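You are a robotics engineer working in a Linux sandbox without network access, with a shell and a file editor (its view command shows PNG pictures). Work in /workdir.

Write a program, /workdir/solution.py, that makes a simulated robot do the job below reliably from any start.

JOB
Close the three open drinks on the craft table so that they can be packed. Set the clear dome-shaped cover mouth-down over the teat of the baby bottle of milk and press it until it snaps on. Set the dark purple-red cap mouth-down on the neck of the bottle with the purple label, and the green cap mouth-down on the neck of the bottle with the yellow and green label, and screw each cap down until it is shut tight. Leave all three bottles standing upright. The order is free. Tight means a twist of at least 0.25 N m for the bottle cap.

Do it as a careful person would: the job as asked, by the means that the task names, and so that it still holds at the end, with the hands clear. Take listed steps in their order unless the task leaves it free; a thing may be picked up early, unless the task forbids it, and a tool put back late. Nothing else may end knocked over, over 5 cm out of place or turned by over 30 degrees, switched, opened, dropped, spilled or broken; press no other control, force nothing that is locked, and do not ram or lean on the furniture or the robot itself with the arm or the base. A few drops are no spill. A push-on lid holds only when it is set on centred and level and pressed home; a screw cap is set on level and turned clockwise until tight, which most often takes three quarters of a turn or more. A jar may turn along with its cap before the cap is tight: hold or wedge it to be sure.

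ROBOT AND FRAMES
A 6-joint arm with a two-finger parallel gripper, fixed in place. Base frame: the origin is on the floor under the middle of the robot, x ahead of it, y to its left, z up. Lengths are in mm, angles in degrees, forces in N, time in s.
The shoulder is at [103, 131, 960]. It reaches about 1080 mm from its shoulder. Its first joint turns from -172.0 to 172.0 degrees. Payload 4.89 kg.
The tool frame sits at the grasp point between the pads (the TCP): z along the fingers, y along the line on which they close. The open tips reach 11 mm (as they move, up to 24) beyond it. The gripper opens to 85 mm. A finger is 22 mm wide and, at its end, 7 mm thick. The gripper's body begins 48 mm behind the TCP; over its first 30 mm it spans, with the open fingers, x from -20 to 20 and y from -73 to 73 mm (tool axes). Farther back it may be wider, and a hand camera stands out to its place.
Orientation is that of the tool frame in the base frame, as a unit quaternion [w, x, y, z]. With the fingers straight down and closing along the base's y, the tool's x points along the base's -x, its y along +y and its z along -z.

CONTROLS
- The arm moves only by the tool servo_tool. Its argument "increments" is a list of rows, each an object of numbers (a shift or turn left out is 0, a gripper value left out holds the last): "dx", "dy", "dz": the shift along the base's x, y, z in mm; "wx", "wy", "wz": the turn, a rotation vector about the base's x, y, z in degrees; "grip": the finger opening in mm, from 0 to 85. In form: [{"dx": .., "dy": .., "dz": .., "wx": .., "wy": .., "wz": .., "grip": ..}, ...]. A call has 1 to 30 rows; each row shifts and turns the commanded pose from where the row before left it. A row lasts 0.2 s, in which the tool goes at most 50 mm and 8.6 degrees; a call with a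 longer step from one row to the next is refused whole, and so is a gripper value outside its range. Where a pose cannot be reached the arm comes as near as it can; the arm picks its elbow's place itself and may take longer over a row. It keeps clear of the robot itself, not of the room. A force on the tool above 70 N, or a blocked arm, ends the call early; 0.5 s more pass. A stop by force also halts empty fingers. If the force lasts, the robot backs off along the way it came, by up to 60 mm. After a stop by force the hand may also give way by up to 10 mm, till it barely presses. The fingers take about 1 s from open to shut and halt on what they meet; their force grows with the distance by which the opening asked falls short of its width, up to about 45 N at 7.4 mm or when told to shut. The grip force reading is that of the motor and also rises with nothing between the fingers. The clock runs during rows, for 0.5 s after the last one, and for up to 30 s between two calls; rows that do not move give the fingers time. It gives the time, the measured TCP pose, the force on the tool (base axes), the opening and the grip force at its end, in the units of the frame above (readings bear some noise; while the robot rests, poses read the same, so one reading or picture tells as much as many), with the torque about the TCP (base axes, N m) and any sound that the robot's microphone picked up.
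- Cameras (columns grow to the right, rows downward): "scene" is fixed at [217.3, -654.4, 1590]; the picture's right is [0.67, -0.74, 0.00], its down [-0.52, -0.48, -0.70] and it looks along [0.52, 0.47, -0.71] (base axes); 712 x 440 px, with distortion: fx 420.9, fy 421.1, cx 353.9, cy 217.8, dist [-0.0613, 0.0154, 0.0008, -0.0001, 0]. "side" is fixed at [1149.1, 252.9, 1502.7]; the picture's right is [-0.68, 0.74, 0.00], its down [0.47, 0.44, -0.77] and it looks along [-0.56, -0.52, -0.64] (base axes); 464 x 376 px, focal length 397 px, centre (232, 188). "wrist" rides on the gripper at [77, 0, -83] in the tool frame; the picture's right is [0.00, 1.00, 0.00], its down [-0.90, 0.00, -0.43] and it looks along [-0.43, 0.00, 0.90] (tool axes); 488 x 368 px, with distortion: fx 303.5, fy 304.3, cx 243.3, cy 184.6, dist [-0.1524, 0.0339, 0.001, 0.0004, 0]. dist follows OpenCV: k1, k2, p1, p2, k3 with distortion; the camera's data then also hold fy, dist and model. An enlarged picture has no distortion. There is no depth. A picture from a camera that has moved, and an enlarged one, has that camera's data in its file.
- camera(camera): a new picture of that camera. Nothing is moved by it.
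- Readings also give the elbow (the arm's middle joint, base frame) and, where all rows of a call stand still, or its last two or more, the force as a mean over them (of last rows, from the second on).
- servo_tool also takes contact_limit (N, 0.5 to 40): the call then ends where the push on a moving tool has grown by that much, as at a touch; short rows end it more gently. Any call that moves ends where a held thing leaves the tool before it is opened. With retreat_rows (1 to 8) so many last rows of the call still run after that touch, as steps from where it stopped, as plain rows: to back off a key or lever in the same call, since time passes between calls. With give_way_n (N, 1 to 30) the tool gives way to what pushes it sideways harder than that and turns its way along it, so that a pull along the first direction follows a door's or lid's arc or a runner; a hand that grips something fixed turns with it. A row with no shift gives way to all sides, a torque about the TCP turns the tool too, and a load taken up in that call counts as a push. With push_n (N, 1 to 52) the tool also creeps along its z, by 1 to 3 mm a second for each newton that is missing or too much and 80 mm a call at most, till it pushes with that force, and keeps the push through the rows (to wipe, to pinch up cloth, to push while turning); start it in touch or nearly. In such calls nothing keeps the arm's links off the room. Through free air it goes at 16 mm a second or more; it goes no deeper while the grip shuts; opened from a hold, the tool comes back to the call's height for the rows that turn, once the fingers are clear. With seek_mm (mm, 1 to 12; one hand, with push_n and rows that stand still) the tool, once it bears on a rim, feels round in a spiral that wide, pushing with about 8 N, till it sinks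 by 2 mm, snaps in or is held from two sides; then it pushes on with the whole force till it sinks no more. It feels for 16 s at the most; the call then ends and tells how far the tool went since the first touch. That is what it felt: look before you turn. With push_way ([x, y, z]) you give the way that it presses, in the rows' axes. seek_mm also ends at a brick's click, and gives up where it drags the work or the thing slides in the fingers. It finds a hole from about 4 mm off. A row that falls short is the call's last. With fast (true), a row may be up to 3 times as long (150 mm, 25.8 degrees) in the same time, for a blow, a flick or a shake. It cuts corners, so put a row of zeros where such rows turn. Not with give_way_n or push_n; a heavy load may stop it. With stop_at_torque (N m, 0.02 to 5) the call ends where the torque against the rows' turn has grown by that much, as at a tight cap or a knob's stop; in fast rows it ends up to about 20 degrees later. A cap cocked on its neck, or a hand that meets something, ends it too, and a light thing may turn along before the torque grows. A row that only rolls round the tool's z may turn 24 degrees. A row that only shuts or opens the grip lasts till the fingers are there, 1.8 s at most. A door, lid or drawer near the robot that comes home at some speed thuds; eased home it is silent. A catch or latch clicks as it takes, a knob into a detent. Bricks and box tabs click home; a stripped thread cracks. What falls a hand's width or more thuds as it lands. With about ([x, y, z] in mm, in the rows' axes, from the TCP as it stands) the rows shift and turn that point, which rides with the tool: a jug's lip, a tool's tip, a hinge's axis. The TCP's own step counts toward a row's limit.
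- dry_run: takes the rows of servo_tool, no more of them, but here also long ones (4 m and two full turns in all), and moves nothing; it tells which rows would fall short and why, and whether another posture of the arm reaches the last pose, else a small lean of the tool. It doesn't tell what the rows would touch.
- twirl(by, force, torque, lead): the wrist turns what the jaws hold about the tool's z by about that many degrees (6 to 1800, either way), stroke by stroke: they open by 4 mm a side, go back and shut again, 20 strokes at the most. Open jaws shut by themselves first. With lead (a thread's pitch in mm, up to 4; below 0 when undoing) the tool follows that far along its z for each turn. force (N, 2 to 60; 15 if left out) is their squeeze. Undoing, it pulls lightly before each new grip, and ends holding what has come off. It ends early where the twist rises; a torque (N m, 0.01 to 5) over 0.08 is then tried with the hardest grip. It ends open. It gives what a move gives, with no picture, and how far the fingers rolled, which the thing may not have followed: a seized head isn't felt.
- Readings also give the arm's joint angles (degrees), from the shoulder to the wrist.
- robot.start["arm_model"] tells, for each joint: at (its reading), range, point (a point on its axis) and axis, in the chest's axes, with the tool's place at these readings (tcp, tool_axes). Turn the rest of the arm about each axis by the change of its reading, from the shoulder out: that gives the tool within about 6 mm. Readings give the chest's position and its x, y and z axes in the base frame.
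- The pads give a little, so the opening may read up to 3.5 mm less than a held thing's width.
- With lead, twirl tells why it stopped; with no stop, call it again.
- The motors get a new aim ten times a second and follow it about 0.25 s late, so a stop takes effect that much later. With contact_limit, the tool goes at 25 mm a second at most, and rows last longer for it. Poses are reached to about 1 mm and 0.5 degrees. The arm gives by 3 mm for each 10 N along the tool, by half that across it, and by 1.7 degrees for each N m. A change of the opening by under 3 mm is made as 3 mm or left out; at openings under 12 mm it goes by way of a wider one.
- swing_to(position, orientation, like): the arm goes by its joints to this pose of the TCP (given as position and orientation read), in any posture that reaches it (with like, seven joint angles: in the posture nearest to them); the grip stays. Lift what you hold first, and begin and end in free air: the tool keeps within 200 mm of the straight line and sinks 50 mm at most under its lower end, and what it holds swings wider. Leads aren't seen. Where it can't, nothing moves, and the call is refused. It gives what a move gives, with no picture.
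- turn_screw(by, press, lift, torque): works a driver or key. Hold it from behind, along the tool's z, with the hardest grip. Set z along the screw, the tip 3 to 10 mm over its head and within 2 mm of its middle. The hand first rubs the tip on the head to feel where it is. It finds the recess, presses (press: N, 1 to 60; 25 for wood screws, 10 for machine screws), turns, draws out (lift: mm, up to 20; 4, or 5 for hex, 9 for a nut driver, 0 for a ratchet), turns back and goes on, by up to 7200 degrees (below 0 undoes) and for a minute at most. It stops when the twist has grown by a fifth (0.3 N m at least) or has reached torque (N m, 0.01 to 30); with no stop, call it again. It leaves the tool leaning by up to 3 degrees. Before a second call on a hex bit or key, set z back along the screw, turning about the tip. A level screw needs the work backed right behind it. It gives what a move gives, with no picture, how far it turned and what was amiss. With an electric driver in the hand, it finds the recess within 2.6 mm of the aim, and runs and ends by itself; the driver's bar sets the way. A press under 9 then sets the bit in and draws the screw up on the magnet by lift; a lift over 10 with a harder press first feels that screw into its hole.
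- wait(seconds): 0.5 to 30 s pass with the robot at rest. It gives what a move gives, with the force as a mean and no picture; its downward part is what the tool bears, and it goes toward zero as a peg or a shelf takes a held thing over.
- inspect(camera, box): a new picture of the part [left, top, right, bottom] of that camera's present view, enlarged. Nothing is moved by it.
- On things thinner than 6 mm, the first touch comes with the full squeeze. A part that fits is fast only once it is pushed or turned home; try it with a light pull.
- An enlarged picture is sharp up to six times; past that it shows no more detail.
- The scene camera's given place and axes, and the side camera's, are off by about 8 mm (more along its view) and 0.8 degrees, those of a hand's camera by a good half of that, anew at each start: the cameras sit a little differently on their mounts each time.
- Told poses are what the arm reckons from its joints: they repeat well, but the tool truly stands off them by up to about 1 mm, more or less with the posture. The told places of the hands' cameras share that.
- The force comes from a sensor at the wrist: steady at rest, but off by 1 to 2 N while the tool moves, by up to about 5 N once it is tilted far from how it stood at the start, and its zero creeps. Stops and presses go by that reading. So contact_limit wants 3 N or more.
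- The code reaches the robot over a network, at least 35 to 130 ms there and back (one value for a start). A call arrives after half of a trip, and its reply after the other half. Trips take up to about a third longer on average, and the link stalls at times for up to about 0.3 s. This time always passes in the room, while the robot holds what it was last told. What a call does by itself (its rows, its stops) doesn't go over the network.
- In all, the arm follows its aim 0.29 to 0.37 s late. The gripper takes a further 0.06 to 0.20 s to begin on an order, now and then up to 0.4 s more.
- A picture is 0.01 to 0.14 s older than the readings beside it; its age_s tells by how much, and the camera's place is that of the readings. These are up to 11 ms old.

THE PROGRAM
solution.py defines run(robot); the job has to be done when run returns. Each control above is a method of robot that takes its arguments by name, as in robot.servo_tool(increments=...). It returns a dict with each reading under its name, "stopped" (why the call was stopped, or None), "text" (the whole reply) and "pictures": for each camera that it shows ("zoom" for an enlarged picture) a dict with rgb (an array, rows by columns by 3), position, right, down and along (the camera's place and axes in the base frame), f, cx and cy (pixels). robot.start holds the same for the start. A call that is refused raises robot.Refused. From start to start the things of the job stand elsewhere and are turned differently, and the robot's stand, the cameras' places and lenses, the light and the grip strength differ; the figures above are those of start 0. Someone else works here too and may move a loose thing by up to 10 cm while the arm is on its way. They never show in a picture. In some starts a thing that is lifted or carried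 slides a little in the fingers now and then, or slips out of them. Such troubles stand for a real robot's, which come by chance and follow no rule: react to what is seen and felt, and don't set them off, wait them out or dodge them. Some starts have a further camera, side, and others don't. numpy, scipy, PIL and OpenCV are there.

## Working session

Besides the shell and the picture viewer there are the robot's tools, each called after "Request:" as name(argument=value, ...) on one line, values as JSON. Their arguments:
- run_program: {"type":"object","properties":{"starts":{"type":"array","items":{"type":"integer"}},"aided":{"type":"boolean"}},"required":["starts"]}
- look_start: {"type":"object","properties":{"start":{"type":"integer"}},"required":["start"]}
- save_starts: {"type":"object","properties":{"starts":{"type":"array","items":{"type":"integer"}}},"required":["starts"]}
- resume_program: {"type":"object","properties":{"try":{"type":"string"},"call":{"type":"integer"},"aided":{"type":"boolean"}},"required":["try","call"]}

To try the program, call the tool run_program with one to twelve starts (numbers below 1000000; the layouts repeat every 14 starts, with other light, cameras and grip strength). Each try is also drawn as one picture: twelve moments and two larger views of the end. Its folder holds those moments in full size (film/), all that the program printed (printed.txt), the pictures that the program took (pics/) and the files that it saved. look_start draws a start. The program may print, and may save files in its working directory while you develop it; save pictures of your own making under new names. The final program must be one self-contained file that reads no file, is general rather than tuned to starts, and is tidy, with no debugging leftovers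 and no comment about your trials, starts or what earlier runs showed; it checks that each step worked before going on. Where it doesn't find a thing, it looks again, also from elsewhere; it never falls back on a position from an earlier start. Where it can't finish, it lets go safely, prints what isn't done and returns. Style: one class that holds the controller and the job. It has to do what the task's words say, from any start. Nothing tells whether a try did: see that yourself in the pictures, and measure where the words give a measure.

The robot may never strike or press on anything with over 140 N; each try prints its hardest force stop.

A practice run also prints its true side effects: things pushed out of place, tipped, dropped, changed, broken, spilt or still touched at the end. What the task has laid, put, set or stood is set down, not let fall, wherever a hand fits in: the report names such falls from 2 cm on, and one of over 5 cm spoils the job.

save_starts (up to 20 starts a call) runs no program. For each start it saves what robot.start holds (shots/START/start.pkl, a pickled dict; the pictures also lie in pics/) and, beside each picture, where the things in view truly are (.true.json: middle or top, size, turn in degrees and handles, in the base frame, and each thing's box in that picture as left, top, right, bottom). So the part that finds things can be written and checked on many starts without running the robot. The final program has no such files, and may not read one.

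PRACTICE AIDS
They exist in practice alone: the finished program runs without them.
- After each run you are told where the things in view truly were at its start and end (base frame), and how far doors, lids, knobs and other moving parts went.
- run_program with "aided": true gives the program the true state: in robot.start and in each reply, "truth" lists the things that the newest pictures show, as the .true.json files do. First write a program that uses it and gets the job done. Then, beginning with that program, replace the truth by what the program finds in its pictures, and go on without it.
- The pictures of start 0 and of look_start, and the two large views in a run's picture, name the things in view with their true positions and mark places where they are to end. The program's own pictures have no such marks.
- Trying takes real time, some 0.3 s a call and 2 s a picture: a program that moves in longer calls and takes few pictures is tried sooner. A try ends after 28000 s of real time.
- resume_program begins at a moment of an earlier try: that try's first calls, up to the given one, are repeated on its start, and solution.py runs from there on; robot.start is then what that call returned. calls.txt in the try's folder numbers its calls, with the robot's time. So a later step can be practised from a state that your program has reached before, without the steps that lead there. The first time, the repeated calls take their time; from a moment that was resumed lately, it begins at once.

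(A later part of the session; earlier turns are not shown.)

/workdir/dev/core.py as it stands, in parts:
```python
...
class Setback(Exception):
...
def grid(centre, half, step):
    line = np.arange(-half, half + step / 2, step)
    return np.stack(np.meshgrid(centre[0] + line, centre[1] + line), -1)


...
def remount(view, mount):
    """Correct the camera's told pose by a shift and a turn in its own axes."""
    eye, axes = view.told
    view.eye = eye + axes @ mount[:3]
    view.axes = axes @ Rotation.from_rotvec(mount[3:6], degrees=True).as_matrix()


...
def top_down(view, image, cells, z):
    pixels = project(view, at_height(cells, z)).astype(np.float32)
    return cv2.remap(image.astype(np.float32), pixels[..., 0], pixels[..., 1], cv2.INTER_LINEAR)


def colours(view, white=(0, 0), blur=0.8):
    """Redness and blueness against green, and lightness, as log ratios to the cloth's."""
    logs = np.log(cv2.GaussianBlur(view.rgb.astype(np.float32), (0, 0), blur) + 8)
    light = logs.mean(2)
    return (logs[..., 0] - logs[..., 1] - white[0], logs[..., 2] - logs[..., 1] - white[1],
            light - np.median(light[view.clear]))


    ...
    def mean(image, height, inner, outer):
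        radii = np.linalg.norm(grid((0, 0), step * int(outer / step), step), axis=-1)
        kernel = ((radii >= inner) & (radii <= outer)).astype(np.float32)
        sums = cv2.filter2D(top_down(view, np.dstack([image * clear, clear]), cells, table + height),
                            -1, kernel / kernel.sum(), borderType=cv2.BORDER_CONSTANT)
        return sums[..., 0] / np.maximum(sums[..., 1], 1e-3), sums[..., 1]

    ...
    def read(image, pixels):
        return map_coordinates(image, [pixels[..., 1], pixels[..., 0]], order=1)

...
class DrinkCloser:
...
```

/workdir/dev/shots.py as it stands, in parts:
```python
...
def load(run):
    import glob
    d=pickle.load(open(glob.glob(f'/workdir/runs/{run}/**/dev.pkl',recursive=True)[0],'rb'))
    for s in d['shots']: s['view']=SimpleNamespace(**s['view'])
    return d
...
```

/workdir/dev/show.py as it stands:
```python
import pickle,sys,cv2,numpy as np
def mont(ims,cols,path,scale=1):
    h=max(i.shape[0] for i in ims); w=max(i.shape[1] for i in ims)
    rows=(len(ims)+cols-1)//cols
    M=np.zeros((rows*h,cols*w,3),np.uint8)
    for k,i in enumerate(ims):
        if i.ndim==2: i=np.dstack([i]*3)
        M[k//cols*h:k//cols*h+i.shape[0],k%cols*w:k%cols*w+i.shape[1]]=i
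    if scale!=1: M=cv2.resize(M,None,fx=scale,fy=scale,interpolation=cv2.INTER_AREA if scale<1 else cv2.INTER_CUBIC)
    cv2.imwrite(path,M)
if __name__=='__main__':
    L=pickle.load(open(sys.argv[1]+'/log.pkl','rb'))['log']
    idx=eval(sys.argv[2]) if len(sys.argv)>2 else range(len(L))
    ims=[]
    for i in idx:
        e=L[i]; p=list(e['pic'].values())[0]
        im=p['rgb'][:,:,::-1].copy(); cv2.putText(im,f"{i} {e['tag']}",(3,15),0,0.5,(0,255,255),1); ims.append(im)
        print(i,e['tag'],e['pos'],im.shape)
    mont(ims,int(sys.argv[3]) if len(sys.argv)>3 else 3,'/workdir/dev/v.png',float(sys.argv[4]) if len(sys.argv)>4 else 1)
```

```bash
cd /workdir && sed -n 760,1100p dev/core.py; cat dev/tail.py; cat dev/shots.py; ls dev runs | head -150
```

```text
            self.search(name)
        for other in BOTTLES:
            if other in self.places and np.linalg.norm(self.places[other] - self.places[name]) < 280:
                self.locate(other)
        seat = at_height(self.places[bottle], self.table + THINGS[bottle].seat)
        leans = [lean for lean in LEANS if self.stance(seat, offset, thing.opening, [lean], 0, [bottle, name])]
        for _ in range(4):
            planned = self.places[name]
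            stance = self.stance(at_height(planned, self.table), offset, thing.opening, leans, 0, [name])
            self.note("stance", name, stance)
            if stance is None:
                raise Setback(f"there is no room for the hand at the {TITLES[name]}")
            yaw, lean = stance.yaw, stance.lean
            self.travel(at_height(stance.position, self.table + TRAVEL_HEIGHT), yaw, lean)
            if not self.measure(name):
                self.search(name)
            elif np.linalg.norm(self.places[name] - planned) < 3:
                break
        else:
            raise Setback(f"the {TITLES[name]} does not show clearly")
        for height in (45, 0):
            goal = at_height(self.places[name], self.table + height) - orient(yaw, lean).apply(offset(lean))
            self.move(at_height(goal, self.aim[0][2]), yaw, lean)
            self.move(goal, yaw, lean, step=5, contact_limit=6)
            if not self.measure(name, span=5):
                raise Setback(f"the {TITLES[name]} is no longer under the hand")
        foot = at_height(self.places[name], self.table)
        self.trim(foot - orient(yaw, lean).apply(offset(lean)), 0.5)
        self.take(name, foot)
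        self.held.home = SimpleNamespace(position=self.pose()[0], yaw=yaw, lean=lean)
        self.held.sighting = self.sight_held()
        self.rise()

    def put_down(self):
        """Set the held cover on a free spot of the table."""
        name, home = self.held.name, self.held.home
        self.travel(home.position + 12 * UP, home.yaw, home.lean)
        self.glide(home.position - 4 * UP, home.yaw, home.lean, 2, contact_limit=3)
        self.places[name] = self.held_foot()[:2]
        self.let_go()
        self.rise()

    # ------------------------------------------------------------ closing

    def set_on(self, bottle):
        """Lower the held cover onto its bottle, feeling for the middle if it lands on the rim."""
        name, lean, shape = self.held.name, self.held.lean, THINGS[bottle]
        roll = 0 if name == "dome" else 160
        for _ in range(3):
            yaw = self.locate(bottle, roll=roll).yaw
            seat = at_height(self.places[bottle], self.table + shape.seat)
            stance = self.stance(seat, lambda _: self.held.offset, THINGS[name].opening, [lean],
                                 wrap(yaw - bearing(seat)), [bottle])
            if stance is None:
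                raise Setback(f"there is no room for the hand at the {TITLES[bottle]}")
            yaw, goal = stance.yaw, stance.position
            self.move(at_height(goal, max(self.aim[0][2], goal[2] + 45)), yaw, lean)
            sighting = self.sight_held()
            for _ in range(4):
                hover = goal + (shape.rim - shape.seat + 3) * UP
                self.move(hover, yaw, lean, step=4, contact_limit=4)
                self.trim(hover)
                zero = self.feel()
                touched = self.glide(at_height(self.aim[0], goal[2] - 4), yaw, lean, 1.5, contact_limit=3)
                self.check_hold()
                height = self.pose()[0][2] - goal[2]
                self.note("peck", name, height, self.pose()[0] - goal, bool(touched))
                if touched and (name == "dome" or height < 0.5 * (shape.rim - shape.seat) + 1):
                    self.seated.add(name)
                    return
                landed = self.pose()[0]
                way = self.way_off_rim(zero)
                goal = at_height(landed + 1.0 * way, goal[2])
                self.move(landed + 4 * UP, yaw, lean, step=4)
        raise Setback(f"the {TITLES[name]} does not go onto the {TITLES[bottle]}")

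    def way_off_rim(self, zero):
        """Press lightly; the cover bears on the side toward which it has to move."""
        self.push(9, [{}] * 6)
        fx, fy, fz, tx, ty, _ = self.feel() - zero
        arm = self.held_foot() - self.pose()[0]
        self.ease()
        bearing_point = np.array([arm[2] * fx - 1000 * ty, 1000 * tx + arm[2] * fy, 0]) / max(fz, 1)
        way = bearing_point - at_height(arm, 0)
        self.note("way", way, fz)
        return way / max(np.linalg.norm(way), 1e-6)

    def press_home(self):
        """Press the seated dome till it snaps."""
        snapped = False
        for force in (12, 20, 28, 36, 44):
            self.push(force, [{}] * 7)
            snapped = "snap" in str(self.state.get("heard"))
            self.note("press", force, self.state["position"], self.state["ft_force"], self.state.get("heard"))
            if snapped:
                break
        self.ease()
        if not snapped:
            self.seated.discard("dome")
            raise Setback("the clear cover does not snap on")
        self.let_go()

    def stroke(self, foot, name):
        """The least lean, and the yaws from and to, of the longest turn that the arm has room for."""
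        offset, hand = self.grasp_offset(name), hand_points(THINGS[name].opening)
        for lean in LEANS:
            yaws = bearing(foot) + np.arange(165, -166, -5)
            fits = [self.clearance(foot - orient(yaw, lean).apply(offset(lean)), orient(yaw, lean), hand,
                                   [dict(JOBS)[name]]) > 3 for yaw in yaws]
            runs = [[yaw for yaw, _ in run] for fit, run
                    in itertools.groupby(zip(yaws, fits), lambda pair: pair[1]) if fit]
            longest = max(runs, key=len, default=[])
            if len(longest) > 12:
                return lean, longest[0], longest[-1]
        raise Setback(f"the arm has no room to turn the {TITLES[name]}")

    def sight_capped(self, name, bottle, height):
        """Take a bottle's place from the cap on it.  Gives the place of the cap's foot."""
        foot = at_height(self.places[bottle], height)
        foot, quality = fit_outline(self.look(foot + 8 * UP, 35), name, foot, self.white, 8)
        self.note("regrip", foot, quality)
        if quality < 0.5:
            raise Setback(f"the {TITLES[name]} does not show on its bottle")
        self.places[bottle] = foot[:2]
        return foot

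    def regrip(self, name, bottle, height):
        """Take the cap on its neck anew, centred and with the wrist wound back.  Gives the room to turn."""
        offset = self.grasp_offset(name)
        lean, yaw, last_yaw = self.stroke(at_height(self.places[bottle], height), name)
        rotation = orient(yaw, lean)
        foot = at_height(self.places[bottle], height)
        self.travel(foot - rotation.apply(offset(lean)) + 25 * UP, yaw, lean)
        for _ in range(2):
            foot = self.sight_capped(name, bottle, height)
            self.move(foot - rotation.apply(offset(lean)), yaw, lean, step=4, contact_limit=4)
        self.trim(foot - rotation.apply(offset(lean)))
        zero = self.feel()
        self.take(name, foot)
        return yaw - last_yaw, zero

    def turn(self, angle, zero, force=None, **options):
        """Turn clockwise about the cap's axis, and yield to the side load that rocks the bottle.

        Gives the twist at the end, or None if the turn was stopped.
        """
        count = max(2, int(np.ceil(angle / 8)))
        dx, dy = np.clip(0.25 * (self.state["ft_force"] - zero[:3])[:2], -1, 1) / count
        rows = [{"dx": float(dx), "dy": float(dy), "wz": -angle / count}] * count
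        if self.held:
            options["about"] = [float(value) for value in self.held_foot() - self.pose()[0]]
        stopped = self.push(force, rows, **options) if force else self.send(rows, **options)
        self.check_hold()
        self.note("turn", angle, force, self.pose()[0], np.array(self.state["ft_force"]) - zero[:3],
                  self.state["torque"][2] - zero[5], self.state["width"], stopped and stopped[:50])
        return None if stopped else self.state["torque"][2] - zero[5]

    def run_down(self, room, zero):
        """Turn the gripped cap till the twist rises.  Gives the room left to turn."""
        self.push(18, [{}] * 4)
        while room > 1:
            yaw = yaw_and_lean(self.pose()[1])[0]
            twist = self.turn(min(room, 40), zero, 18, stop_at_torque=0.11)
            if twist is None or twist > 0.12:
                return room - wrap(yaw - yaw_and_lean(self.pose()[1])[0])
            room -= min(room, 40)
        return None

    def wring(self, zero, force=None):
        """Turn in small steps till the twist is ample or grows no more.  Gives the twist reached."""
        twists, level = [0.0], self.pose()[0][2]
        while len(twists) < 8 and self.pose()[0][2] > level - 2.5:
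            twists.append(self.turn(5, zero, force) or 0.0)
            if min(twists[-2:]) > TWIST_AIM or (len(twists) > 4 and max(twists[-2:]) < max(twists[:-2]) + 0.01):
                break
        return max(np.convolve(twists, [0.5, 0.5]))

    def tighten_by_grip(self, zero):
        """Tighten the gripped cap, pressing the bottle on the table as hard as the grip bears."""
        force = min(0.95 * self.state["finger_force"], 48)
        for share in (0.6, 1, 1):
            self.turn(0, zero, share * force)
        return self.wring(zero, force)

    def tighten_by_tips(self, name, bottle):
        """Tighten with the shut fingertips pressed on the cap's top, which holds the bottle best."""
        top = at_height(self.places[bottle], self.table + THINGS[bottle].shut + CAP[-1][1])
        lean, yaw, last_yaw = self.stroke(top, name)
        if lean:
            return 0.0
        goal, yaw = top + tip_reach(0) * UP, min(yaw, last_yaw + 120)
        self.travel(goal + 25 * UP, yaw, 0)
        self.sight_capped(name, bottle, self.table + THINGS[bottle].shut)
        goal = at_height(self.places[bottle], goal[2])
        self.grip(0)
        self.move(goal + 6 * UP, yaw, 0, step=4, contact_limit=4)
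        self.trim(goal)
        zero = self.feel()
        self.glide(at_height(self.aim[0], goal[2] - 4), yaw, 0, 1.5, contact_limit=3)
        self.note("top", self.pose()[0] - goal)
        for force in (20, 36, 50, 50):
            self.turn(0, zero, force)
        for _ in range(4):
            lack = HOLD_DOWN - (self.state["ft_force"][2] - zero[2])
            if lack < 1.5 or self.state["width"] > 3:
                break
            self.send([{"dz": -float(min(0.4 * lack, 2))}])
            self.turn(0, zero)
        twist = self.wring(zero) if self.state["width"] < 3 else 0.0
        self.ease()
        self.move(goal + 25 * UP, *yaw_and_lean(self.aim[1]), step=8)
        self.grip(THINGS[name].opening)
        return twist

    def screw(self, name, bottle):
        """Run the cap down stroke by stroke, and tighten it."""
        height = self.table + THINGS[bottle].seat
        for _ in range(8):
            if self.held:
                self.let_go()
            room, zero = self.regrip(name, bottle, height)
            start = self.pose()[0][2]
            room = self.run_down(room, zero)
            height = max(height + self.pose()[0][2] - start, self.table + THINGS[bottle].shut)
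            twist = self.tighten_by_grip(zero) if room is not None and room > 40 else 0.0
            self.ease()
            self.let_go()
            if room is not None and twist < TWIST_AIM and (twist > 0.15 or room <= 40):
                twist = max(twist, self.tighten_by_tips(name, bottle))
            if twist > TIGHT:
                print(f"The {TITLES[name]} is tight: {twist:.2f} N m.")
                return
        raise Setback(f"the {TITLES[name]} does not get tight")

    def close(self, name, bottle):
        if name not in self.seated:
            if not self.held:
                self.locate(bottle)
                self.pick(name, bottle)
            self.set_on(bottle)
        if name == "dome":
            self.press_home()
        else:
            self.screw(name, bottle)
        self.rise()
        self.done.add(name)

    def run(self):
        self.survey()
        for name, bottle in JOBS:
            for _ in range(3):
                try:
                    self.close(name, bottle)
                    break
                except Setback as setback:
                    print(f"Setback: {setback}.")
                    if self.held and name not in self.seated:
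                        self.put_down()
            if self.held:
                self.let_go()
        self.rise()


def run(robot):
    DrinkCloser(robot).run()


import pickle, traceback
class Spy:
    def __init__(s,robot):
        s.r=robot; s.start=robot.start; s.Refused=robot.Refused; s.n=0; s.f=open('calls.log','w'); s.truth=None
    def __getattr__(s,k):
        def call(**a):
            r=getattr(s.r,k)(**a); s.n+=1
            if r.get('truth') is not None: s.truth=r['truth']
            rows=a.get('increments',[])
            tot={q:round(sum(x.get(q,0) for x in rows),2) for q in ('dx','dy','dz','wx','wy','wz')}
            g=[x['grip'] for x in rows if 'grip' in x]
            print(s.n,k,len(rows),{q:v for q,v in tot.items() if v},g or '',{q:v for q,v in a.items() if q not in('increments','push_way','about')},'->',
                  *[r.get(q) for q in('clock','position','ft_force','torque','width','finger_force')],r.get('mean force',''),r.get('heard',''),(r.get('stopped') or '')[:70],file=s.f,flush=True)
            return r
        return call
class Dev(DrinkCloser):
    def __init__(s,robot):
        super().__init__(Spy(robot)); s.shots=[]
    def note(s,*items):
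        f=lambda x: np.round(np.asarray(x,float),2).tolist() if isinstance(x,(np.ndarray,float,np.floating)) else ({k:f(v) for k,v in vars(x).items()} if isinstance(x,SimpleNamespace) else x)
        print(f"[{s.state['clock']:.0f} c{s.robot.n} #{len(s.shots)-1}]",*map(f,items))
    def look(s,*a,**k):
        v=super().look(*a,**k)
        s.shots.append(dict(view=vars(v),pos=s.state['position'],ori=s.state['orientation'],width=s.state['width'],t=s.state['clock'],truth=s.robot.truth,
                            held=s.held and dict(vars(s.held))))
        return v
    def tr(s,*names):
        s.robot.camera(camera='wrist')
        s.note('   truth',[(t['name'],t['centre'],t.get('tilt'),t.get('foot_top_z')) for t in s.robot.truth if any(n in t['name'] for n in names)])
    def survey(s):
        super().survey(); s.note('survey',s.bias,s.work_centre,s.mount,s.table,np.array(s.white),{k:np.round(v).tolist() for k,v in s.places.items()})
    def send(s,rows,**o):
        r=super().send(rows,**o)
        if s.state.get('heard') or (r and 'as much as was asked' not in r and 'torque grew' not in r): s.note('EVENT',s.state.get('heard'),r and r[:60],s.state['position'],s.state['width'])
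        return r
    def take(s,name,foot):
        super().take(name,foot); s.note('take',name,s.state['width'],s.state['finger_force'],s.held.offset,s.held.lean)
    def sight_held(s):
        r=super().sight_held()
        p,R=s.pose()
        for t in s.robot.truth or []:
            if ('cap' in t['name'] or 'cover' in t['name']) and np.linalg.norm(np.array(t['centre'])-p)<50:
                s.note('   in-hand truth',R.inv().apply(np.array(t['centre'])-p),t.get('tilt'),t.get('yaw'),round(yaw_and_lean(R)[0]))
        return r
    def dump(d):
        pickle.dump(dict(shots=d.shots,white=d.white,table=d.table,mount=d.mount),open('dev.pkl','wb'))
def run(robot):
    d=Dev(robot)
    import io,contextlib
    buf=io.StringIO()
    with contextlib.redirect_stdout(buf):
        try: d.run()
        except Exception: print(traceback.format_exc())
    open('log.txt','w').write(buf.getvalue())
    d.dump()
    print(*[l[:110] for l in buf.getvalue().splitlines() if not l.startswith('[')][-9:],sep='\n')
    print('RESULT',sorted(d.done),d.state['clock'])
import sys,pickle,numpy as np,cv2
from types import SimpleNamespace
sys.path.insert(0,'/workdir/dev')
from show import mont
def load(run):
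    import glob
    d=pickle.load(open(glob.glob(f'/workdir/runs/{run}/**/dev.pkl',recursive=True)[0],'rb'))
    for s in d['shots']: s['view']=SimpleNamespace(**s['view'])
    return d
if __name__=='__main__':
    d=load(sys.argv[1]); idx=[int(x) for x in sys.argv[2].split(',')]
    ims=[]
    for i in idx:
        im=cv2.resize(d["shots"][i]["view"].rgb[:,:,::-1].copy(),(488,368)).copy()
        cv2.putText(im,str(i),(5,20),0,0.7,(255,255,0),2); ims.append(im)
    mont(ims,min(len(ims),3),'/workdir/dev/v.png',float(sys.argv[3]) if len(sys.argv)>3 else 1)
dev:
base.py
cal.pkl
collect.py
cols.py
core.py
data.py
e1.py
e2.py
hand.py
m0.png
m12.png
m16.png
m4.png
m8.png
mk.sh
mont.py
prof.py
rings.py
shots.py
show.py
tail.py
tcal.py
tfind.py
tfit.py
tprof.py
v.png
vis.py

runs:
002_start4
003_start4
004_start4
005_start4
006_start4
007_start4
008_start4
009_start3
010_start0
010_start1
010_start2
011_start10
011_start11
011_start12
011_start13
011_start18
011_start3
011_start5
011_start6
011_start7
011_start8
011_start9
012_start4
013_start4
014_start0
014_start1
014_start4
014_start7
015_start7
016_start7
017_start7
018_start10
018_start2
018_start3
018_start5
018_start6
018_start7
018_start8
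018_start9
019_start11
019_start12
019_start13
019_start14
019_start15
019_start16
019_start17
019_start18
019_start19
019_start20
019_start21
019_start22
```

```bash
cd /workdir && cat dev/data.py | head -40; cat dev/tfind.py; cat runs/019_start20/log.txt 2>/dev/null | head -60; ls runs/019_start20
```

```text
import pickle, glob, numpy as np
def runs():
    out={}
    for d in glob.glob('/workdir/runs/01[01]_start*'):
        out[int(d.split('start')[1])]=d
    return dict(sorted(out.items()))
def load(s):
    L=pickle.load(open(runs()[s]+'/log.pkl','rb'))['log']
    for e in L: e['p']=list(e['pic'].values())[0]
    return L
def truth(L):
    T={k:np.array(v['centre'][:2]) for k,v in L[-1]['T'].items()}
    caps=sorted([v for k,v in T.items() if k.startswith('cap')],key=lambda p:p[0])
    o={'dome':T['teat cover'],'baby':T['teat ring'],'cola':T['cola bottle'],'cherry':T['cherry soda bottle']}
    if len(caps)==2: o['green']=caps[0]; o['red']=caps[1]
    return o
def view(e,cal):
    import vis
    v=vis.make_view(e['p'],cal); q=e['ori']
    v.R=vis.Rot.from_quat([q[1],q[2],q[3],q[0]]); v.pos=np.array(e['pos'])
    v.clear=vis.clear_mask(v,v.pos,v.R,e['width']); return v
def white(V):
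    import vis
    return np.median([np.median(vis.chroma(v)[0][v.clear],0) for v in V],0)
import sys,time; sys.path.insert(0,'/workdir/dev')
from data import *; from vis import *; from show import mont
cal=pickle.load(open('/workdir/dev/cal.pkl','rb'))
for s in runs():
    L=load(s); T=truth(L); V=[view(e,cal[s]) for e in L[:10]]; w=white(V); t=time.time()
    o=''
    for k in SPOT:
        p,a,b=find(V,k,(600,-330),560,750,w); o+=f' {k} {np.linalg.norm(p-T[k]):3.0f} {a:.2f}/{b:.2f}'
    print(f'{s:2}',o,round(time.time()-t,1))
L=load(7); ims=[]
for e in L:
    if e['tag'] in('cap0:at','cap0:low','teat cover:at','teat cover:high','cola bottle:near'):
        v=view(e,cal[7]); im=v.rgb[:,:,::-1].copy(); im[~v.clear,2]=160; ims.append(im)
mont(ims[:4],4,'/workdir/dev/v.png',0.7)
[29 c22 #10] survey [0.34, 0.74, 0.0] [551.71, -399.7] [3.54, 2.99, -7.48, 0.05, -0.21, 0.1] 749.78 [-0.0, -0.02] {'cherry': [680.0, -212.0], 'cola': [612.0, -452.0], 'dome': [804.0, -156.0], 'red': [660.0, -300.0], 'green': [516.0, -444.0]}
Setback: the baby bottle is not to be found.
Setback: the baby bottle is not to be found.
Setback: the baby bottle is not to be found.
[135 c77 #35] measure cherry [688.34, -211.66, 749.78] 0.91
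[139 c81 #36] measure cherry [688.26, -211.58, 749.78] 0.71
[141 c83 #37] measure cola [616.12, -456.82, 749.78] 0.83
[141 c83 #37] stance red {'position': [659.71, -299.7, 776.96], 'yaw': -63.08, 'lean': 0, 'gap': 14.73, 'merit': 13.75}
[144 c85 #38] measure red [658.24, -301.47, 749.78] 0.92
[155 c89 #39] measure red [658.36, -301.55, 749.78] 0.99
[159 c92 #40] measure red [658.15, -301.42, 749.78] 0.9
[166 c98 #40] take red 31.1 36.2 [0.6, 0.0, 28.52] 0.0
[166 c99 #41] held red [0.18, -2.94, 36.65] 0.96 [0.6, 0.0, 28.52]
[166 c99 #41]    in-hand truth [-1.21, -1.63, 19.3] 0 -45.0 -64
[177 c103 #42] measure cherry [688.08, -212.52, 749.78] 0.76
[179 c105 #43] held red [-0.37, -3.31, 36.87] 1.0 [0.6, 0.0, 28.52]
[179 c105 #43]    in-hand truth [0.57, 1.22, 19.8] 0 148.0 130
[194 c115 #43] peck red 0.0 [0.33, -0.0, 0.0] True
[201 c121 #44] regrip [688.93, -213.08, 951.78] 1.0
[203 c123 #45] regrip [689.25, -213.19, 951.78] 1.0
[216 c134 #45] take red 31.4 36.0 [-0.09, 0.0, 26.62] 0.0
[220 c136 #45] turn 40 18 [689.64, -213.36, 977.9] [-1.56, 0.49, 17.67] 0.04 31.4 None
[221 c137 #45] turn 40 18 [688.84, -213.26, 977.5] [-1.56, 0.39, 17.87] 0.03 31.4 None
[223 c138 #45] turn 40 18 [688.64, -212.86, 977.3] [-1.76, 0.99, 19.07] 0.03 31.4 None
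[225 c139 #45] turn 40 18 [688.24, -212.56, 977.0] [-1.56, 1.49, 17.87] 0.04 31.4 None
[226 c140 #45] turn 40 18 [687.54, -212.16, 976.8] [1.14, 1.09, 17.87] 0.03 31.4 None
[228 c141 #45] turn 40 18 [688.24, -211.96, 976.3] [0.94, 0.59, 15.37] 0.02 31.4 None
[230 c142 #45] turn 40 18 [688.54, -211.76, 976.0] [1.14, -0.41, 17.87] 0.03 31.4 None
[232 c143 #45] turn 40 18 [689.24, -212.06, 975.7] [0.25, -0.91, 17.87] 0.03 31.4 None
[233 c144 #45] turn 10.0 18 [689.04, -212.36, 975.7] [0.15, -0.61, 18.17] 0.03 31.4 None
[252 c153 #46] regrip [688.6, -213.06, 949.08] 1.0
[255 c155 #47] regrip [688.77, -213.48, 949.08] 1.0
[263 c162 #47] take red 31.1 36.2 [-0.2, 0.0, 27.32] 0.0
[266 c164 #47] turn 40 18 [688.94, -213.26, 975.9] [-0.84, -0.45, 15.98] 0.02 31.1 None
[268 c165 #47] turn 40 18 [688.44, -213.16, 976.0] [-0.94, 0.85, 16.18] 0.08 31.1 None
[270 c166 #47] turn 40 18 [689.34, -213.16, 975.6] [-0.64, 0.35, 17.78] 0.14 31.1 None
[271 c167 #47] turn 0 20.63 [688.84, -213.36, 975.6] [0.56, 0.75, 19.48] 0.06 31.1 None
[272 c168 #47] turn 0 34.39 [689.44, -213.26, 975.5] [-1.24, 0.65, 31.68] 0.02 31.1 None
[273 c169 #47] turn 0 34.39 [689.84, -213.26, 975.5] [-1.74, 0.35, 33.78] 0.0 31.1 None
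[274 c170 #47] turn 5 34.39 [689.14, -213.16, 975.3] [0.26, 1.15, 32.38] 0.21 31.1 None
[275 c171 #47] turn 5 34.39 [689.54, -213.16, 975.1] [-0.84, 0.75, 32.98] 0.29 31.1 None
[276 c172 #47] turn 5 34.39 [689.44, -213.06, 974.9] [0.26, 0.05, 32.68] 0.24 31.1 None
[277 c173 #47] turn 5 34.39 [689.34, -212.96, 974.3] [-0.03, 0.15, 32.78] 0.25 31.1 None
[288 c180 #48] regrip [688.19, -212.38, 947.78] 1.0
[304 c192 #48] top [0.45, -0.28, -0.18]
[305 c193 #48] turn 0 20 [689.04, -212.86, 988.0] [-1.33, 0.46, 17.39] 0.02 0.0 None
[306 c194 #48] turn 0 36 [688.84, -212.76, 987.7] [-1.03, 1.36, 33.29] 0.01 0.0 None
[307 c195 #48] turn 0 50 [688.94, -212.56, 987.6] [-1.63, 1.16, 47.79] 0.0 0.0 None
[308 c196 #48] turn 0 50 [688.74, -212.56, 987.6] [-1.63, 0.96, 50.39] 0.01 0.0 None
[310 c198 #48] turn 0 None [688.74, -212.56, 987.5] [-1.43, 0.56, 53.69] 0.0 0.0 None
[312 c200 #48] turn 0 None [688.84, -212.66, 987.5] [-1.43, 1.16, 57.89] 0.01 0.0 None
[314 c202 #48] turn 0 None [688.74, -212.56, 987.5] [-1.13, 1.16, 59.89] 0.01 0.0 None
[315 c203 #48] turn 5 None [687.94, -212.36, 987.6] [-0.43, -0.04, 59.59] 0.31 0.0 None
[316 c204 #48] turn 5 None [688.14, -212.06, 987.5] [-1.83, -0.84, 59.69] 0.31 0.0 None
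[318 c205 #48] turn 5 None [687.34, -212.56, 987.5] [-1.63, -0.34, 58.99] 0.34 0.0 None
[319 c206 #48] turn 5 None [687.04, -212.66, 987.5] [-0.73, -0.04, 59.49] 0.34 0.0 None
[320 c207 #48] turn 5 None [686.84, -212.66, 987.5] [-1.33, 0.36, 59.69] 0.33 0.0 None
The purple-red cap is tight: 0.34 N m.
[329 c213 #49] measure cola [616.21, -457.09, 749.78] 0.73
[333 c217 #50] measure cola [616.27, -457.13, 749.78] 0.72
calls.log
calls.txt
dev.pkl
film
film.png
log.txt
pics
printed.txt
solution.py
```

```bash
cd /workdir && python dev/shots.py 019_start20 0,1,2,3,4,5,6,7,8 0.8
```

```text
(no output)
```

View /workdir/dev/v.png

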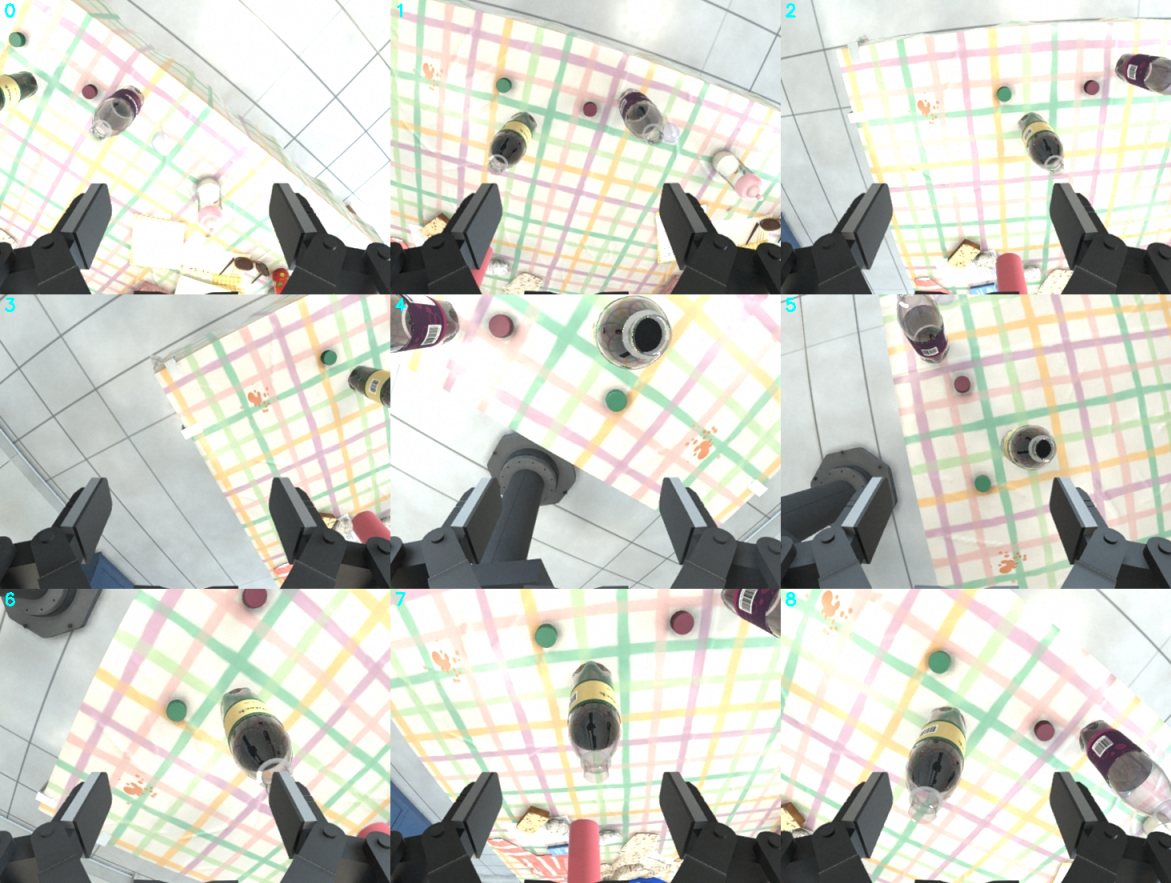

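```bash
cd /workdir && cat > dev/ds.py <<'EOF'
import sys,glob,pickle,numpy as np
sys.path.insert(0,'/workdir/dev')
from shots import load
import core
def runs(pat='01[89]_start*'):
    return sorted([d.split('/')[-1] for d in glob.glob('/workdir/runs/'+pat)],key=lambda s:int(s.split('start')[1]))
def truth(d,n=11):
    T={}
    caps=[]
    for s in d['shots'][:n]:
        for t in s['truth'] or []:
            T[t['name']]=np.array(t['centre'][:2])
    return T
if __name__=='__main__':
    d=load(runs()[0]); print(truth(d)); print(d['shots'][1]['truth'][:3])
EOF
python dev/ds.py; ls shots/0; python - <<'EOF'
import json,glob
for f in sorted(glob.glob('/workdir/shots/0/pics/*true.json')): print(f); print(open(f).read()[:1500])
EOF
```

```text
{'teat ring': array([ 836., -236.]), 'cherry soda bottle': array([ 605., -424.]), 'cola bottle': array([ 375., -420.]), 'bottle cap': array([ 622., -269.]), 'baby bottle': array([ 836., -236.]), 'flip-spout lid': array([ 865., -793.]), 'teat cover': array([ 764., -127.])}
[{'name': 'teat ring', 'centre': [836.0, -236.0, 898.0], 'size': [59.0, 56.0, 56.0], 'yaw': -66.0, 'tilt': 0, 'foot_top_z': [870.0, 926.0]}, {'name': 'cherry soda bottle', 'centre': [605.0, -424.0, 856.0], 'size': [64.0, 61.0, 212.0], 'yaw': 133.0, 'tilt': 0, 'foot_top_z': [750.0, 962.0]}, {'name': 'cola bottle', 'centre': [375.0, -420.0, 856.0], 'size': [64.0, 61.0, 212.0], 'yaw': -139.0, 'tilt': 0, 'foot_top_z': [750.0, 962.0]}]
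pics
start.pkl
/workdir/shots/0/pics/000_scene.true.json
{"time_s": 0.0, "things": [{"name": "teat ring", "centre": [955.0, -64.0, 898.0], "size": [59.0, 56.0, 56.0], "yaw": -115.0, "tilt": 0, "foot_top_z": [870.0, 926.0], "box": [367, 136, 389, 160]}, {"name": "cherry soda bottle", "centre": [856.0, -280.0, 856.0], "size": [64.0, 61.0, 212.0], "yaw": 19.0, "tilt": 0, "foot_top_z": [750.0, 962.0], "box": [403, 177, 435, 249]}, {"name": "cola bottle", "centre": [693.0, -490.0, 856.0], "size": [64.0, 61.0, 212.0], "yaw": 36.0, "tilt": 0, "foot_top_z": [750.0, 962.0], "box": [434, 269, 477, 344]}]}
/workdir/shots/0/pics/000_side.true.json
{"time_s": 0.0, "things": [{"name": "teat ring", "centre": [955.0, -64.0, 898.0], "size": [59.0, 56.0, 56.0], "yaw": -115.0, "tilt": 0, "foot_top_z": [870.0, 926.0], "box": [153, 315, 188, 352]}, {"name": "cherry soda bottle", "centre": [856.0, -280.0, 856.0], "size": [64.0, 61.0, 212.0], "yaw": 19.0, "tilt": 0, "foot_top_z": [750.0, 962.0], "box": [124, 207, 162, 285]}, {"name": "cola bottle", "centre": [693.0, -490.0, 856.0], "size": [64.0, 61.0, 212.0], "yaw": 36.0, "tilt": 0, "foot_top_z": [750.0, 962.0], "box": [128, 136, 158, 207]}]}
/workdir/shots/0/pics/000_wrist.true.json
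{"time_s": 0.0, "things": [{"name": "teat ring", "centre": [955.0, -64.0, 898.0], "size": [59.0, 56.0, 56.0], "yaw": -115.0, "tilt": 0, "foot_top_z": [870.0, 926.0], "box": [194, 355, 228, 391]}, {"name": "cherry soda bottle", "centre": [856.0, -280.0, 856.0], "size": [64.0, 61.0, 212.0], "yaw": 19.0, "tilt": 0, "foot_top_z": [750.0, 962.0]}, {"name": "cola bottle", "centre": [693.0, -490.0, 856.0], "size": [64.0, 61.0, 212.0], "yaw": 36.0, "tilt": 0, "foot_top_z": [750.0, 962.0], "box": [-14, 193, -3, 224]}]}
```

```bash
cd /workdir && cat > dev/ds.py <<'EOF'
import sys,glob,pickle,numpy as np
sys.path.insert(0,'/workdir/dev')
from shots import load
import core
def runs(pat='01[89]_start*'):
    return sorted([d.split('/')[-1] for d in glob.glob('/workdir/runs/'+pat)],key=lambda s:int(s.split('start')[1]))
def truth(d,n=11):
    T={}; caps=[]
    for s in d['shots'][:n]:
        for t in s['truth'] or []:
            p=np.array(t['centre'][:2])
            if t['name']=='bottle cap':
                if all(np.linalg.norm(p-c)>10 for c in caps): caps.append(p)
            else: T[t['name']]=p
    o={k:T[v] for k,v in dict(dome='teat cover',baby='teat ring',cola='cola bottle',cherry='cherry soda bottle').items() if v in T}
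    caps.sort(key=lambda p:p[0])
    if len(caps)==2: o['green'],o['red']=caps
    return o
def robot(d):
    from types import SimpleNamespace as N
    c=core.DrinkCloser(N(start=dict(position=np.zeros(3),orientation=[1,0,0,0])))
    c.table,c.white,c.mount=d['table'],d['white'],d['mount']
    for s in d['shots']: core.remount(s['view'],d['mount'])
    return c
EOF
cat > dev/t1.py <<'EOF'
from ds import *
from core import *
for r in runs():
    d=load(r); c=robot(d); T=truth(d); V=[s['view'] for s in d['shots'][:11]]
    o=f'{r[4:]:8}'
    sat=np.mean([(v.rgb[v.clear].max(-1)>=253).mean() for v in V]); 
    o+=f' sat {sat:.2f} med {np.median([np.median(v.rgb[v.clear]) for v in V]):.0f} w {np.round(d["white"],2)}'
    for name,z,rad in (('baby',142,18),('dome',15,12)):
        vals=[]
        for v in V:
            cells=grid(T[name],rad*0.7,2)
            if top_down(v,v.clear,cells,750+z).min()<0.99: continue
            vals.append([np.median(top_down(v,ch,cells,750+z)) for ch in colours(v,d['white'])])
        o+=f' | {name} {len(vals)} {np.round(np.median(vals,0),3)}'
    print(o)
EOF
cd dev && python t1.py
```

```text
start2   sat 0.00 med 133 w [ 0.03 -0.06] | baby 1 [0.165 0.065 0.022] | dome 4 [-0.008  0.076  0.005]
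start3   sat 0.00 med 126 w [ 0.05 -0.09] | baby 5 [0.154 0.043 0.031] | dome 9 [ 0.005  0.065 -0.053]
start5   sat 0.00 med 144 w [ 0.08 -0.07] | baby 4 [0.141 0.047 0.005] | dome 8 [-0.004  0.072  0.005]
start6   sat 0.00 med 141 w [-0.   -0.02] | baby 4 [0.163 0.026 0.021] | dome 10 [0.026 0.046 0.004]
start7   sat 0.00 med 122 w [ 0.07 -0.08] | baby 8 [0.172 0.052 0.027] | dome 10 [-0.007  0.071 -0.003]
start8   sat 0.00 med 151 w [ 0.05 -0.07] | baby 1 [0.167 0.06  0.105] | dome 3 [-0.005  0.068  0.002]
start9   sat 0.00 med 135 w [ 0.05 -0.06] | baby 4 [0.147 0.056 0.034] | dome 10 [-0.002  0.069 -0.011]
start10  sat 0.00 med 136 w [ 0.05 -0.07] | baby 1 [0.149 0.052 0.039] | dome 4 [-0.01   0.079 -0.002]
start11  sat 0.00 med 146 w [ 0.06 -0.07] | baby 2 [0.15  0.05  0.014] | dome 3 [-0.006  0.066 -0.043]
start12  sat 0.00 med 124 w [ 0.03 -0.1 ] | baby 5 [ 0.161  0.064 -0.003] | dome 10 [-0.004  0.081  0.004]
start13  sat 0.00 med 135 w [ 0.03 -0.02] | baby 9 [ 0.142  0.043 -0.003] | dome 9 [0.007 0.075 0.012]Traceback (most recent call last):
  File "/workdir/dev/t1.py", line 11, in <module>
    cells=grid(T[name],rad*0.7,2)
               ~^^^^^^
KeyError: 'dome'
```

```bash
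cd /workdir/dev && sed -i 's/def truth(d,n=11)/def truth(d,n=11)/; s/    o={k:T\[v\]/    for s in d["shots"][n:]:\n        for t in s["truth"] or []:\n            if t["name"]!="bottle cap": T.setdefault(t["name"],np.array(t["centre"][:2]))\n    o={k:T[v]/' ds.py && sed -i 's/        vals=\[\]/        if name not in T: continue\n        vals=[]/' t1.py && python t1.py 2>&1 | tail -9
```

```text
start14  sat 0.00 med 138 w [ 0.05 -0.1 ] | baby 1 [0.149 0.044 0.116] | dome 4 [-0.005  0.086  0.014]
start15  sat 0.00 med 125 w [ 0.06 -0.05] | baby 8 [0.168 0.029 0.07 ] | dome 10 [ 0.019  0.055 -0.025]
start16  sat 0.00 med 150 w [ 0.05 -0.07] | baby 8 [0.157 0.052 0.068] | dome 10 [-0.006  0.07   0.004]
start17  sat 0.00 med 122 w [ 0.03 -0.06] | baby 8 [0.151 0.054 0.006] | dome 11 [ 0.016  0.063 -0.031]
start18  sat 0.00 med 138 w [ 0.06 -0.08] | baby 1 [0.148 0.039 0.024] | dome 3 [-0.004  0.081 -0.056]
start19  sat 0.00 med 139 w [ 0.05 -0.06] | baby 4 [ 0.155  0.04  -0.002] | dome 9 [ 0.004  0.071 -0.027]
start20  sat 0.44 med 240 w [-0.   -0.02] | baby 2 [ 0.087  0.    -0.03 ] | dome 3 [ 0.003  0.02  -0.016]
start21  sat 0.00 med 140 w [ 0.04 -0.06] | baby 7 [0.177 0.054 0.02 ] | dome 10 [-0.005  0.073  0.008]
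start22  sat 0.00 med 125 w [ 0.06 -0.08] | baby 8 [0.175 0.053 0.012] | dome 11 [0.009 0.065 0.006]
```

Request:
save_starts(starts=[20,23,24,25,26,27,28,29,30,31,32,33,34,35,36,37,38,39,40,41])

```text
shots/20: start.pkl, pics/000_scene.true.json, pics/000_wrist.true.json, pics/000_side.true.json
shots/23: start.pkl, pics/000_scene.true.json, pics/000_wrist.true.json, pics/000_side.true.json
shots/24: start.pkl, pics/000_scene.true.json, pics/000_wrist.true.json, pics/000_side.true.json
shots/25: start.pkl, pics/000_scene.true.json, pics/000_wrist.true.json, pics/000_side.true.json
shots/26: start.pkl, pics/000_scene.true.json, pics/000_wrist.true.json, pics/000_side.true.json
shots/27: start.pkl, pics/000_scene.true.json, pics/000_wrist.true.json, pics/000_side.true.json
shots/28: start.pkl, pics/000_scene.true.json, pics/000_wrist.true.json, pics/000_side.true.json
shots/29: start.pkl, pics/000_scene.true.json, pics/000_wrist.true.json, pics/000_side.true.json
shots/30: start.pkl, pics/000_scene.true.json, pics/000_wrist.true.json, pics/000_side.true.json
shots/31: start.pkl, pics/000_scene.true.json, pics/000_wrist.true.json, pics/000_side.true.json
shots/32: start.pkl, pics/000_scene.true.json, pics/000_wrist.true.json, pics/000_side.true.json
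shots/33: start.pkl, pics/000_scene.true.json, pics/000_wrist.true.json, pics/000_side.true.json
shots/34: start.pkl, pics/000_scene.true.json, pics/000_wrist.true.json, pics/000_side.true.json
shots/35: start.pkl, pics/000_scene.true.json, pics/000_wrist.true.json, pics/000_side.true.json
shots/36: start.pkl, pics/000_scene.true.json, pics/000_wrist.true.json, pics/000_side.true.json
shots/37: start.pkl, pics/000_scene.true.json, pics/000_wrist.true.json, pics/000_side.true.json
shots/38: start.pkl, pics/000_scene.true.json, pics/000_wrist.true.json, pics/000_side.true.json
shots/39: start.pkl, pics/000_scene.true.json, pics/000_wrist.true.json, pics/000_side.true.json
shots/40: start.pkl, pics/000_scene.true.json, pics/000_wrist.true.json, pics/000_side.true.json
shots/41: start.pkl, pics/000_scene.true.json, pics/000_wrist.true.json, pics/000_side.true.json
```

```bash
cd /workdir/dev && cat > t2.py <<'EOF'
import pickle,glob,numpy as np,cv2,sys
from show import mont
S=sorted(int(x.split('/')[-1]) for x in glob.glob('/workdir/shots/*'))
ims=[]
for s in S:
    st=pickle.load(open(f'/workdir/shots/{s}/start.pkl','rb'))
    o=f'{s:4}'
    for k in ('wrist','scene'):
        im=st['pictures'][k]['rgb'].astype(np.float32)
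        g=im.mean(2); noise=np.median(abs(g-cv2.medianBlur(g,3)))
        o+=f' {k} med {np.median(im):3.0f} sat {(im.max(2)>=253).mean():.2f} rg {np.log(im[...,0].mean()/im[...,1].mean()):+.2f} bg {np.log(im[...,2].mean()/im[...,1].mean()):+.2f} n {noise:.1f}'
    if s>=int(sys.argv[1]):
        print(o)
        im=st['pictures']['wrist']['rgb'][:,:,::-1].copy(); cv2.putText(im,str(s),(5,40),0,1.4,(255,0,0),3); ims.append(im)
mont(ims,5,'v.png',0.45)
EOF
python t2.py 20
```

```text
  20 wrist med 232 sat 0.32 rg -0.01 bg -0.03 n 0.3 scene med 135 sat 0.00 rg +0.04 bg -0.06 n 0.7
  23 wrist med 119 sat 0.00 rg +0.06 bg -0.08 n 1.0 scene med 119 sat 0.00 rg +0.04 bg -0.06 n 1.0
  24 wrist med 127 sat 0.00 rg +0.12 bg -0.08 n 0.3 scene med 124 sat 0.00 rg +0.07 bg -0.03 n 1.3
  25 wrist med 154 sat 0.00 rg +0.03 bg -0.06 n 0.7 scene med 134 sat 0.00 rg +0.03 bg -0.03 n 1.0
  26 wrist med 153 sat 0.00 rg +0.07 bg -0.07 n 1.0 scene med 151 sat 0.00 rg +0.09 bg -0.08 n 0.7
  27 wrist med 140 sat 0.00 rg +0.05 bg -0.02 n 0.3 scene med 116 sat 0.00 rg +0.02 bg -0.01 n 0.7
  28 wrist med 139 sat 0.00 rg +0.08 bg -0.09 n 0.3 scene med 131 sat 0.00 rg +0.09 bg -0.09 n 0.3
  29 wrist med 160 sat 0.00 rg +0.10 bg -0.12 n 0.7 scene med 140 sat 0.00 rg +0.05 bg -0.07 n 0.3
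  30 wrist med 146 sat 0.00 rg +0.08 bg -0.07 n 0.3 scene med 173 sat 0.02 rg +0.07 bg -0.05 n 0.3
  31 wrist med 154 sat 0.00 rg +0.01 bg -0.02 n 0.7 scene med 103 sat 0.00 rg -0.04 bg +0.02 n 0.7
  32 wrist med  94 sat 0.00 rg +0.05 bg -0.07 n 0.7 scene med  97 sat 0.00 rg +0.08 bg -0.07 n 1.0
  33 wrist med 129 sat 0.00 rg +0.00 bg -0.03 n 0.3 scene med 117 sat 0.00 rg +0.02 bg -0.04 n 0.7
  34 wrist med 167 sat 0.00 rg +0.05 bg -0.12 n 0.3 scene med 143 sat 0.00 rg +0.03 bg -0.11 n 1.0
  35 wrist med 145 sat 0.00 rg +0.06 bg -0.07 n 0.3 scene med 120 sat 0.00 rg +0.04 bg -0.05 n 0.7
  36 wrist med 111 sat 0.00 rg +0.06 bg -0.08 n 0.3 scene med 110 sat 0.00 rg +0.06 bg -0.05 n 0.3
  37 wrist med 131 sat 0.00 rg +0.05 bg -0.01 n 0.3 scene med 118 sat 0.00 rg -0.06 bg +0.06 n 0.3
  38 wrist med 124 sat 0.00 rg +0.03 bg -0.06 n 0.7 scene med 129 sat 0.00 rg +0.06 bg -0.06 n 0.7
  39 wrist med 132 sat 0.00 rg +0.04 bg -0.08 n 0.7 scene med 125 sat 0.00 rg -0.02 bg -0.02 n 0.3
  40 wrist med 139 sat 0.00 rg +0.03 bg -0.03 n 0.3 scene med 131 sat 0.00 rg +0.07 bg -0.07 n 0.3
  41 wrist med 118 sat 0.00 rg +0.12 bg -0.16 n 0.3 scene med 169 sat 0.04 rg +0.12 bg -0.13 n 0.7
```

View /workdir/dev/v.png

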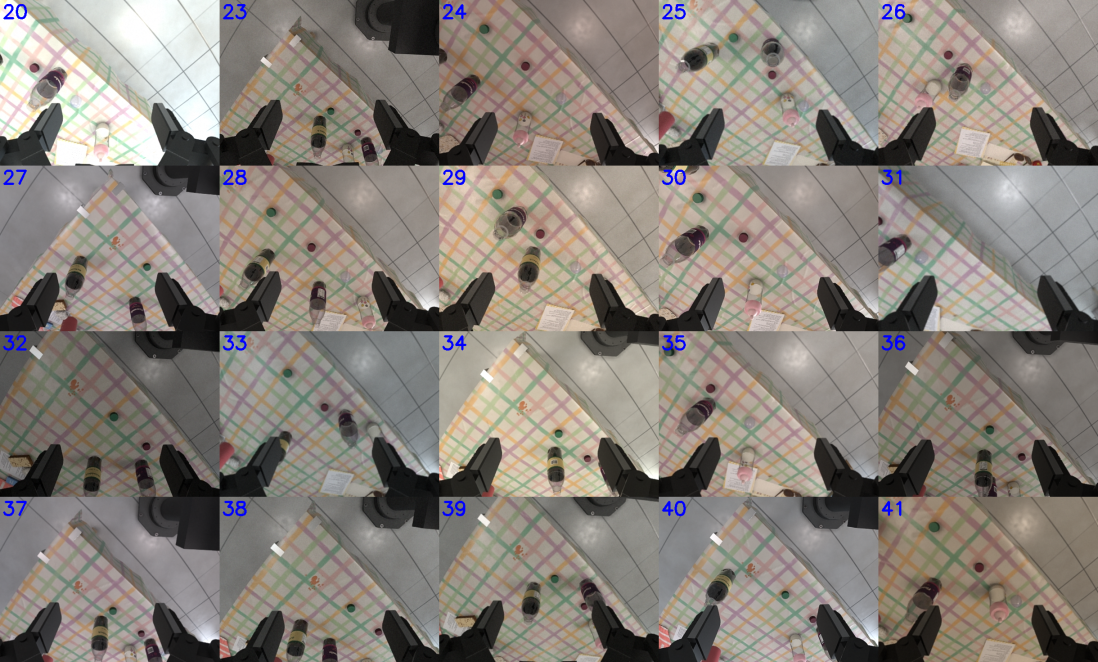

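Request:
save_starts(starts=[42,43,44,45,46,47,48,49,50,51,52,53,54,55,56,57,58,59,60,61])

```text
shots/42: start.pkl, pics/000_scene.true.json, pics/000_wrist.true.json, pics/000_side.true.json
shots/43: start.pkl, pics/000_scene.true.json, pics/000_wrist.true.json, pics/000_side.true.json
shots/44: start.pkl, pics/000_scene.true.json, pics/000_wrist.true.json, pics/000_side.true.json
shots/45: start.pkl, pics/000_scene.true.json, pics/000_wrist.true.json, pics/000_side.true.json
shots/46: start.pkl, pics/000_scene.true.json, pics/000_wrist.true.json, pics/000_side.true.json
shots/47: start.pkl, pics/000_scene.true.json, pics/000_wrist.true.json, pics/000_side.true.json
shots/48: start.pkl, pics/000_scene.true.json, pics/000_wrist.true.json, pics/000_side.true.json
shots/49: start.pkl, pics/000_scene.true.json, pics/000_wrist.true.json, pics/000_side.true.json
shots/50: start.pkl, pics/000_scene.true.json, pics/000_wrist.true.json, pics/000_side.true.json
shots/51: start.pkl, pics/000_scene.true.json, pics/000_wrist.true.json, pics/000_side.true.json
shots/52: start.pkl, pics/000_scene.true.json, pics/000_wrist.true.json, pics/000_side.true.json
shots/53: start.pkl, pics/000_scene.true.json, pics/000_wrist.true.json, pics/000_side.true.json
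shots/54: start.pkl, pics/000_scene.true.json, pics/000_wrist.true.json, pics/000_side.true.json
shots/55: start.pkl, pics/000_scene.true.json, pics/000_wrist.true.json, pics/000_side.true.json
shots/56: start.pkl, pics/000_scene.true.json, pics/000_wrist.true.json, pics/000_side.true.json
shots/57: start.pkl, pics/000_scene.true.json, pics/000_wrist.true.json, pics/000_side.true.json
shots/58: start.pkl, pics/000_scene.true.json, pics/000_wrist.true.json, pics/000_side.true.json
shots/59: start.pkl, pics/000_scene.true.json, pics/000_wrist.true.json, pics/000_side.true.json
shots/60: start.pkl, pics/000_scene.true.json, pics/000_wrist.true.json, pics/000_side.true.json
shots/61: start.pkl, pics/000_scene.true.json, pics/000_wrist.true.json, pics/000_side.true.json
```

Request:
save_starts(starts=[62,63,64,65,66,67,68,69,70,71,72,73,74,75,76,77,78,79,80,81])

```text
shots/62: start.pkl, pics/000_scene.true.json, pics/000_wrist.true.json, pics/000_side.true.json
shots/63: start.pkl, pics/000_scene.true.json, pics/000_wrist.true.json, pics/000_side.true.json
shots/64: start.pkl, pics/000_scene.true.json, pics/000_wrist.true.json, pics/000_side.true.json
shots/65: start.pkl, pics/000_scene.true.json, pics/000_wrist.true.json, pics/000_side.true.json
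shots/66: start.pkl, pics/000_scene.true.json, pics/000_wrist.true.json, pics/000_side.true.json
shots/67: start.pkl, pics/000_scene.true.json, pics/000_wrist.true.json, pics/000_side.true.json
shots/68: start.pkl, pics/000_scene.true.json, pics/000_wrist.true.json, pics/000_side.true.json
shots/69: start.pkl, pics/000_scene.true.json, pics/000_wrist.true.json, pics/000_side.true.json
shots/70: start.pkl, pics/000_scene.true.json, pics/000_wrist.true.json, pics/000_side.true.json
shots/71: start.pkl, pics/000_scene.true.json, pics/000_wrist.true.json, pics/000_side.true.json
shots/72: start.pkl, pics/000_scene.true.json, pics/000_wrist.true.json, pics/000_side.true.json
shots/73: start.pkl, pics/000_scene.true.json, pics/000_wrist.true.json, pics/000_side.true.json
shots/74: start.pkl, pics/000_scene.true.json, pics/000_wrist.true.json, pics/000_side.true.json
shots/75: start.pkl, pics/000_scene.true.json, pics/000_wrist.true.json, pics/000_side.true.json
shots/76: start.pkl, pics/000_scene.true.json, pics/000_wrist.true.json, pics/000_side.true.json
shots/77: start.pkl, pics/000_scene.true.json, pics/000_wrist.true.json, pics/000_side.true.json
shots/78: start.pkl, pics/000_scene.true.json, pics/000_wrist.true.json, pics/000_side.true.json
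shots/79: start.pkl, pics/000_scene.true.json, pics/000_wrist.true.json, pics/000_side.true.json
shots/80: start.pkl, pics/000_scene.true.json, pics/000_wrist.true.json, pics/000_side.true.json
shots/81: start.pkl, pics/000_scene.true.json, pics/000_wrist.true.json, pics/000_side.true.json
```

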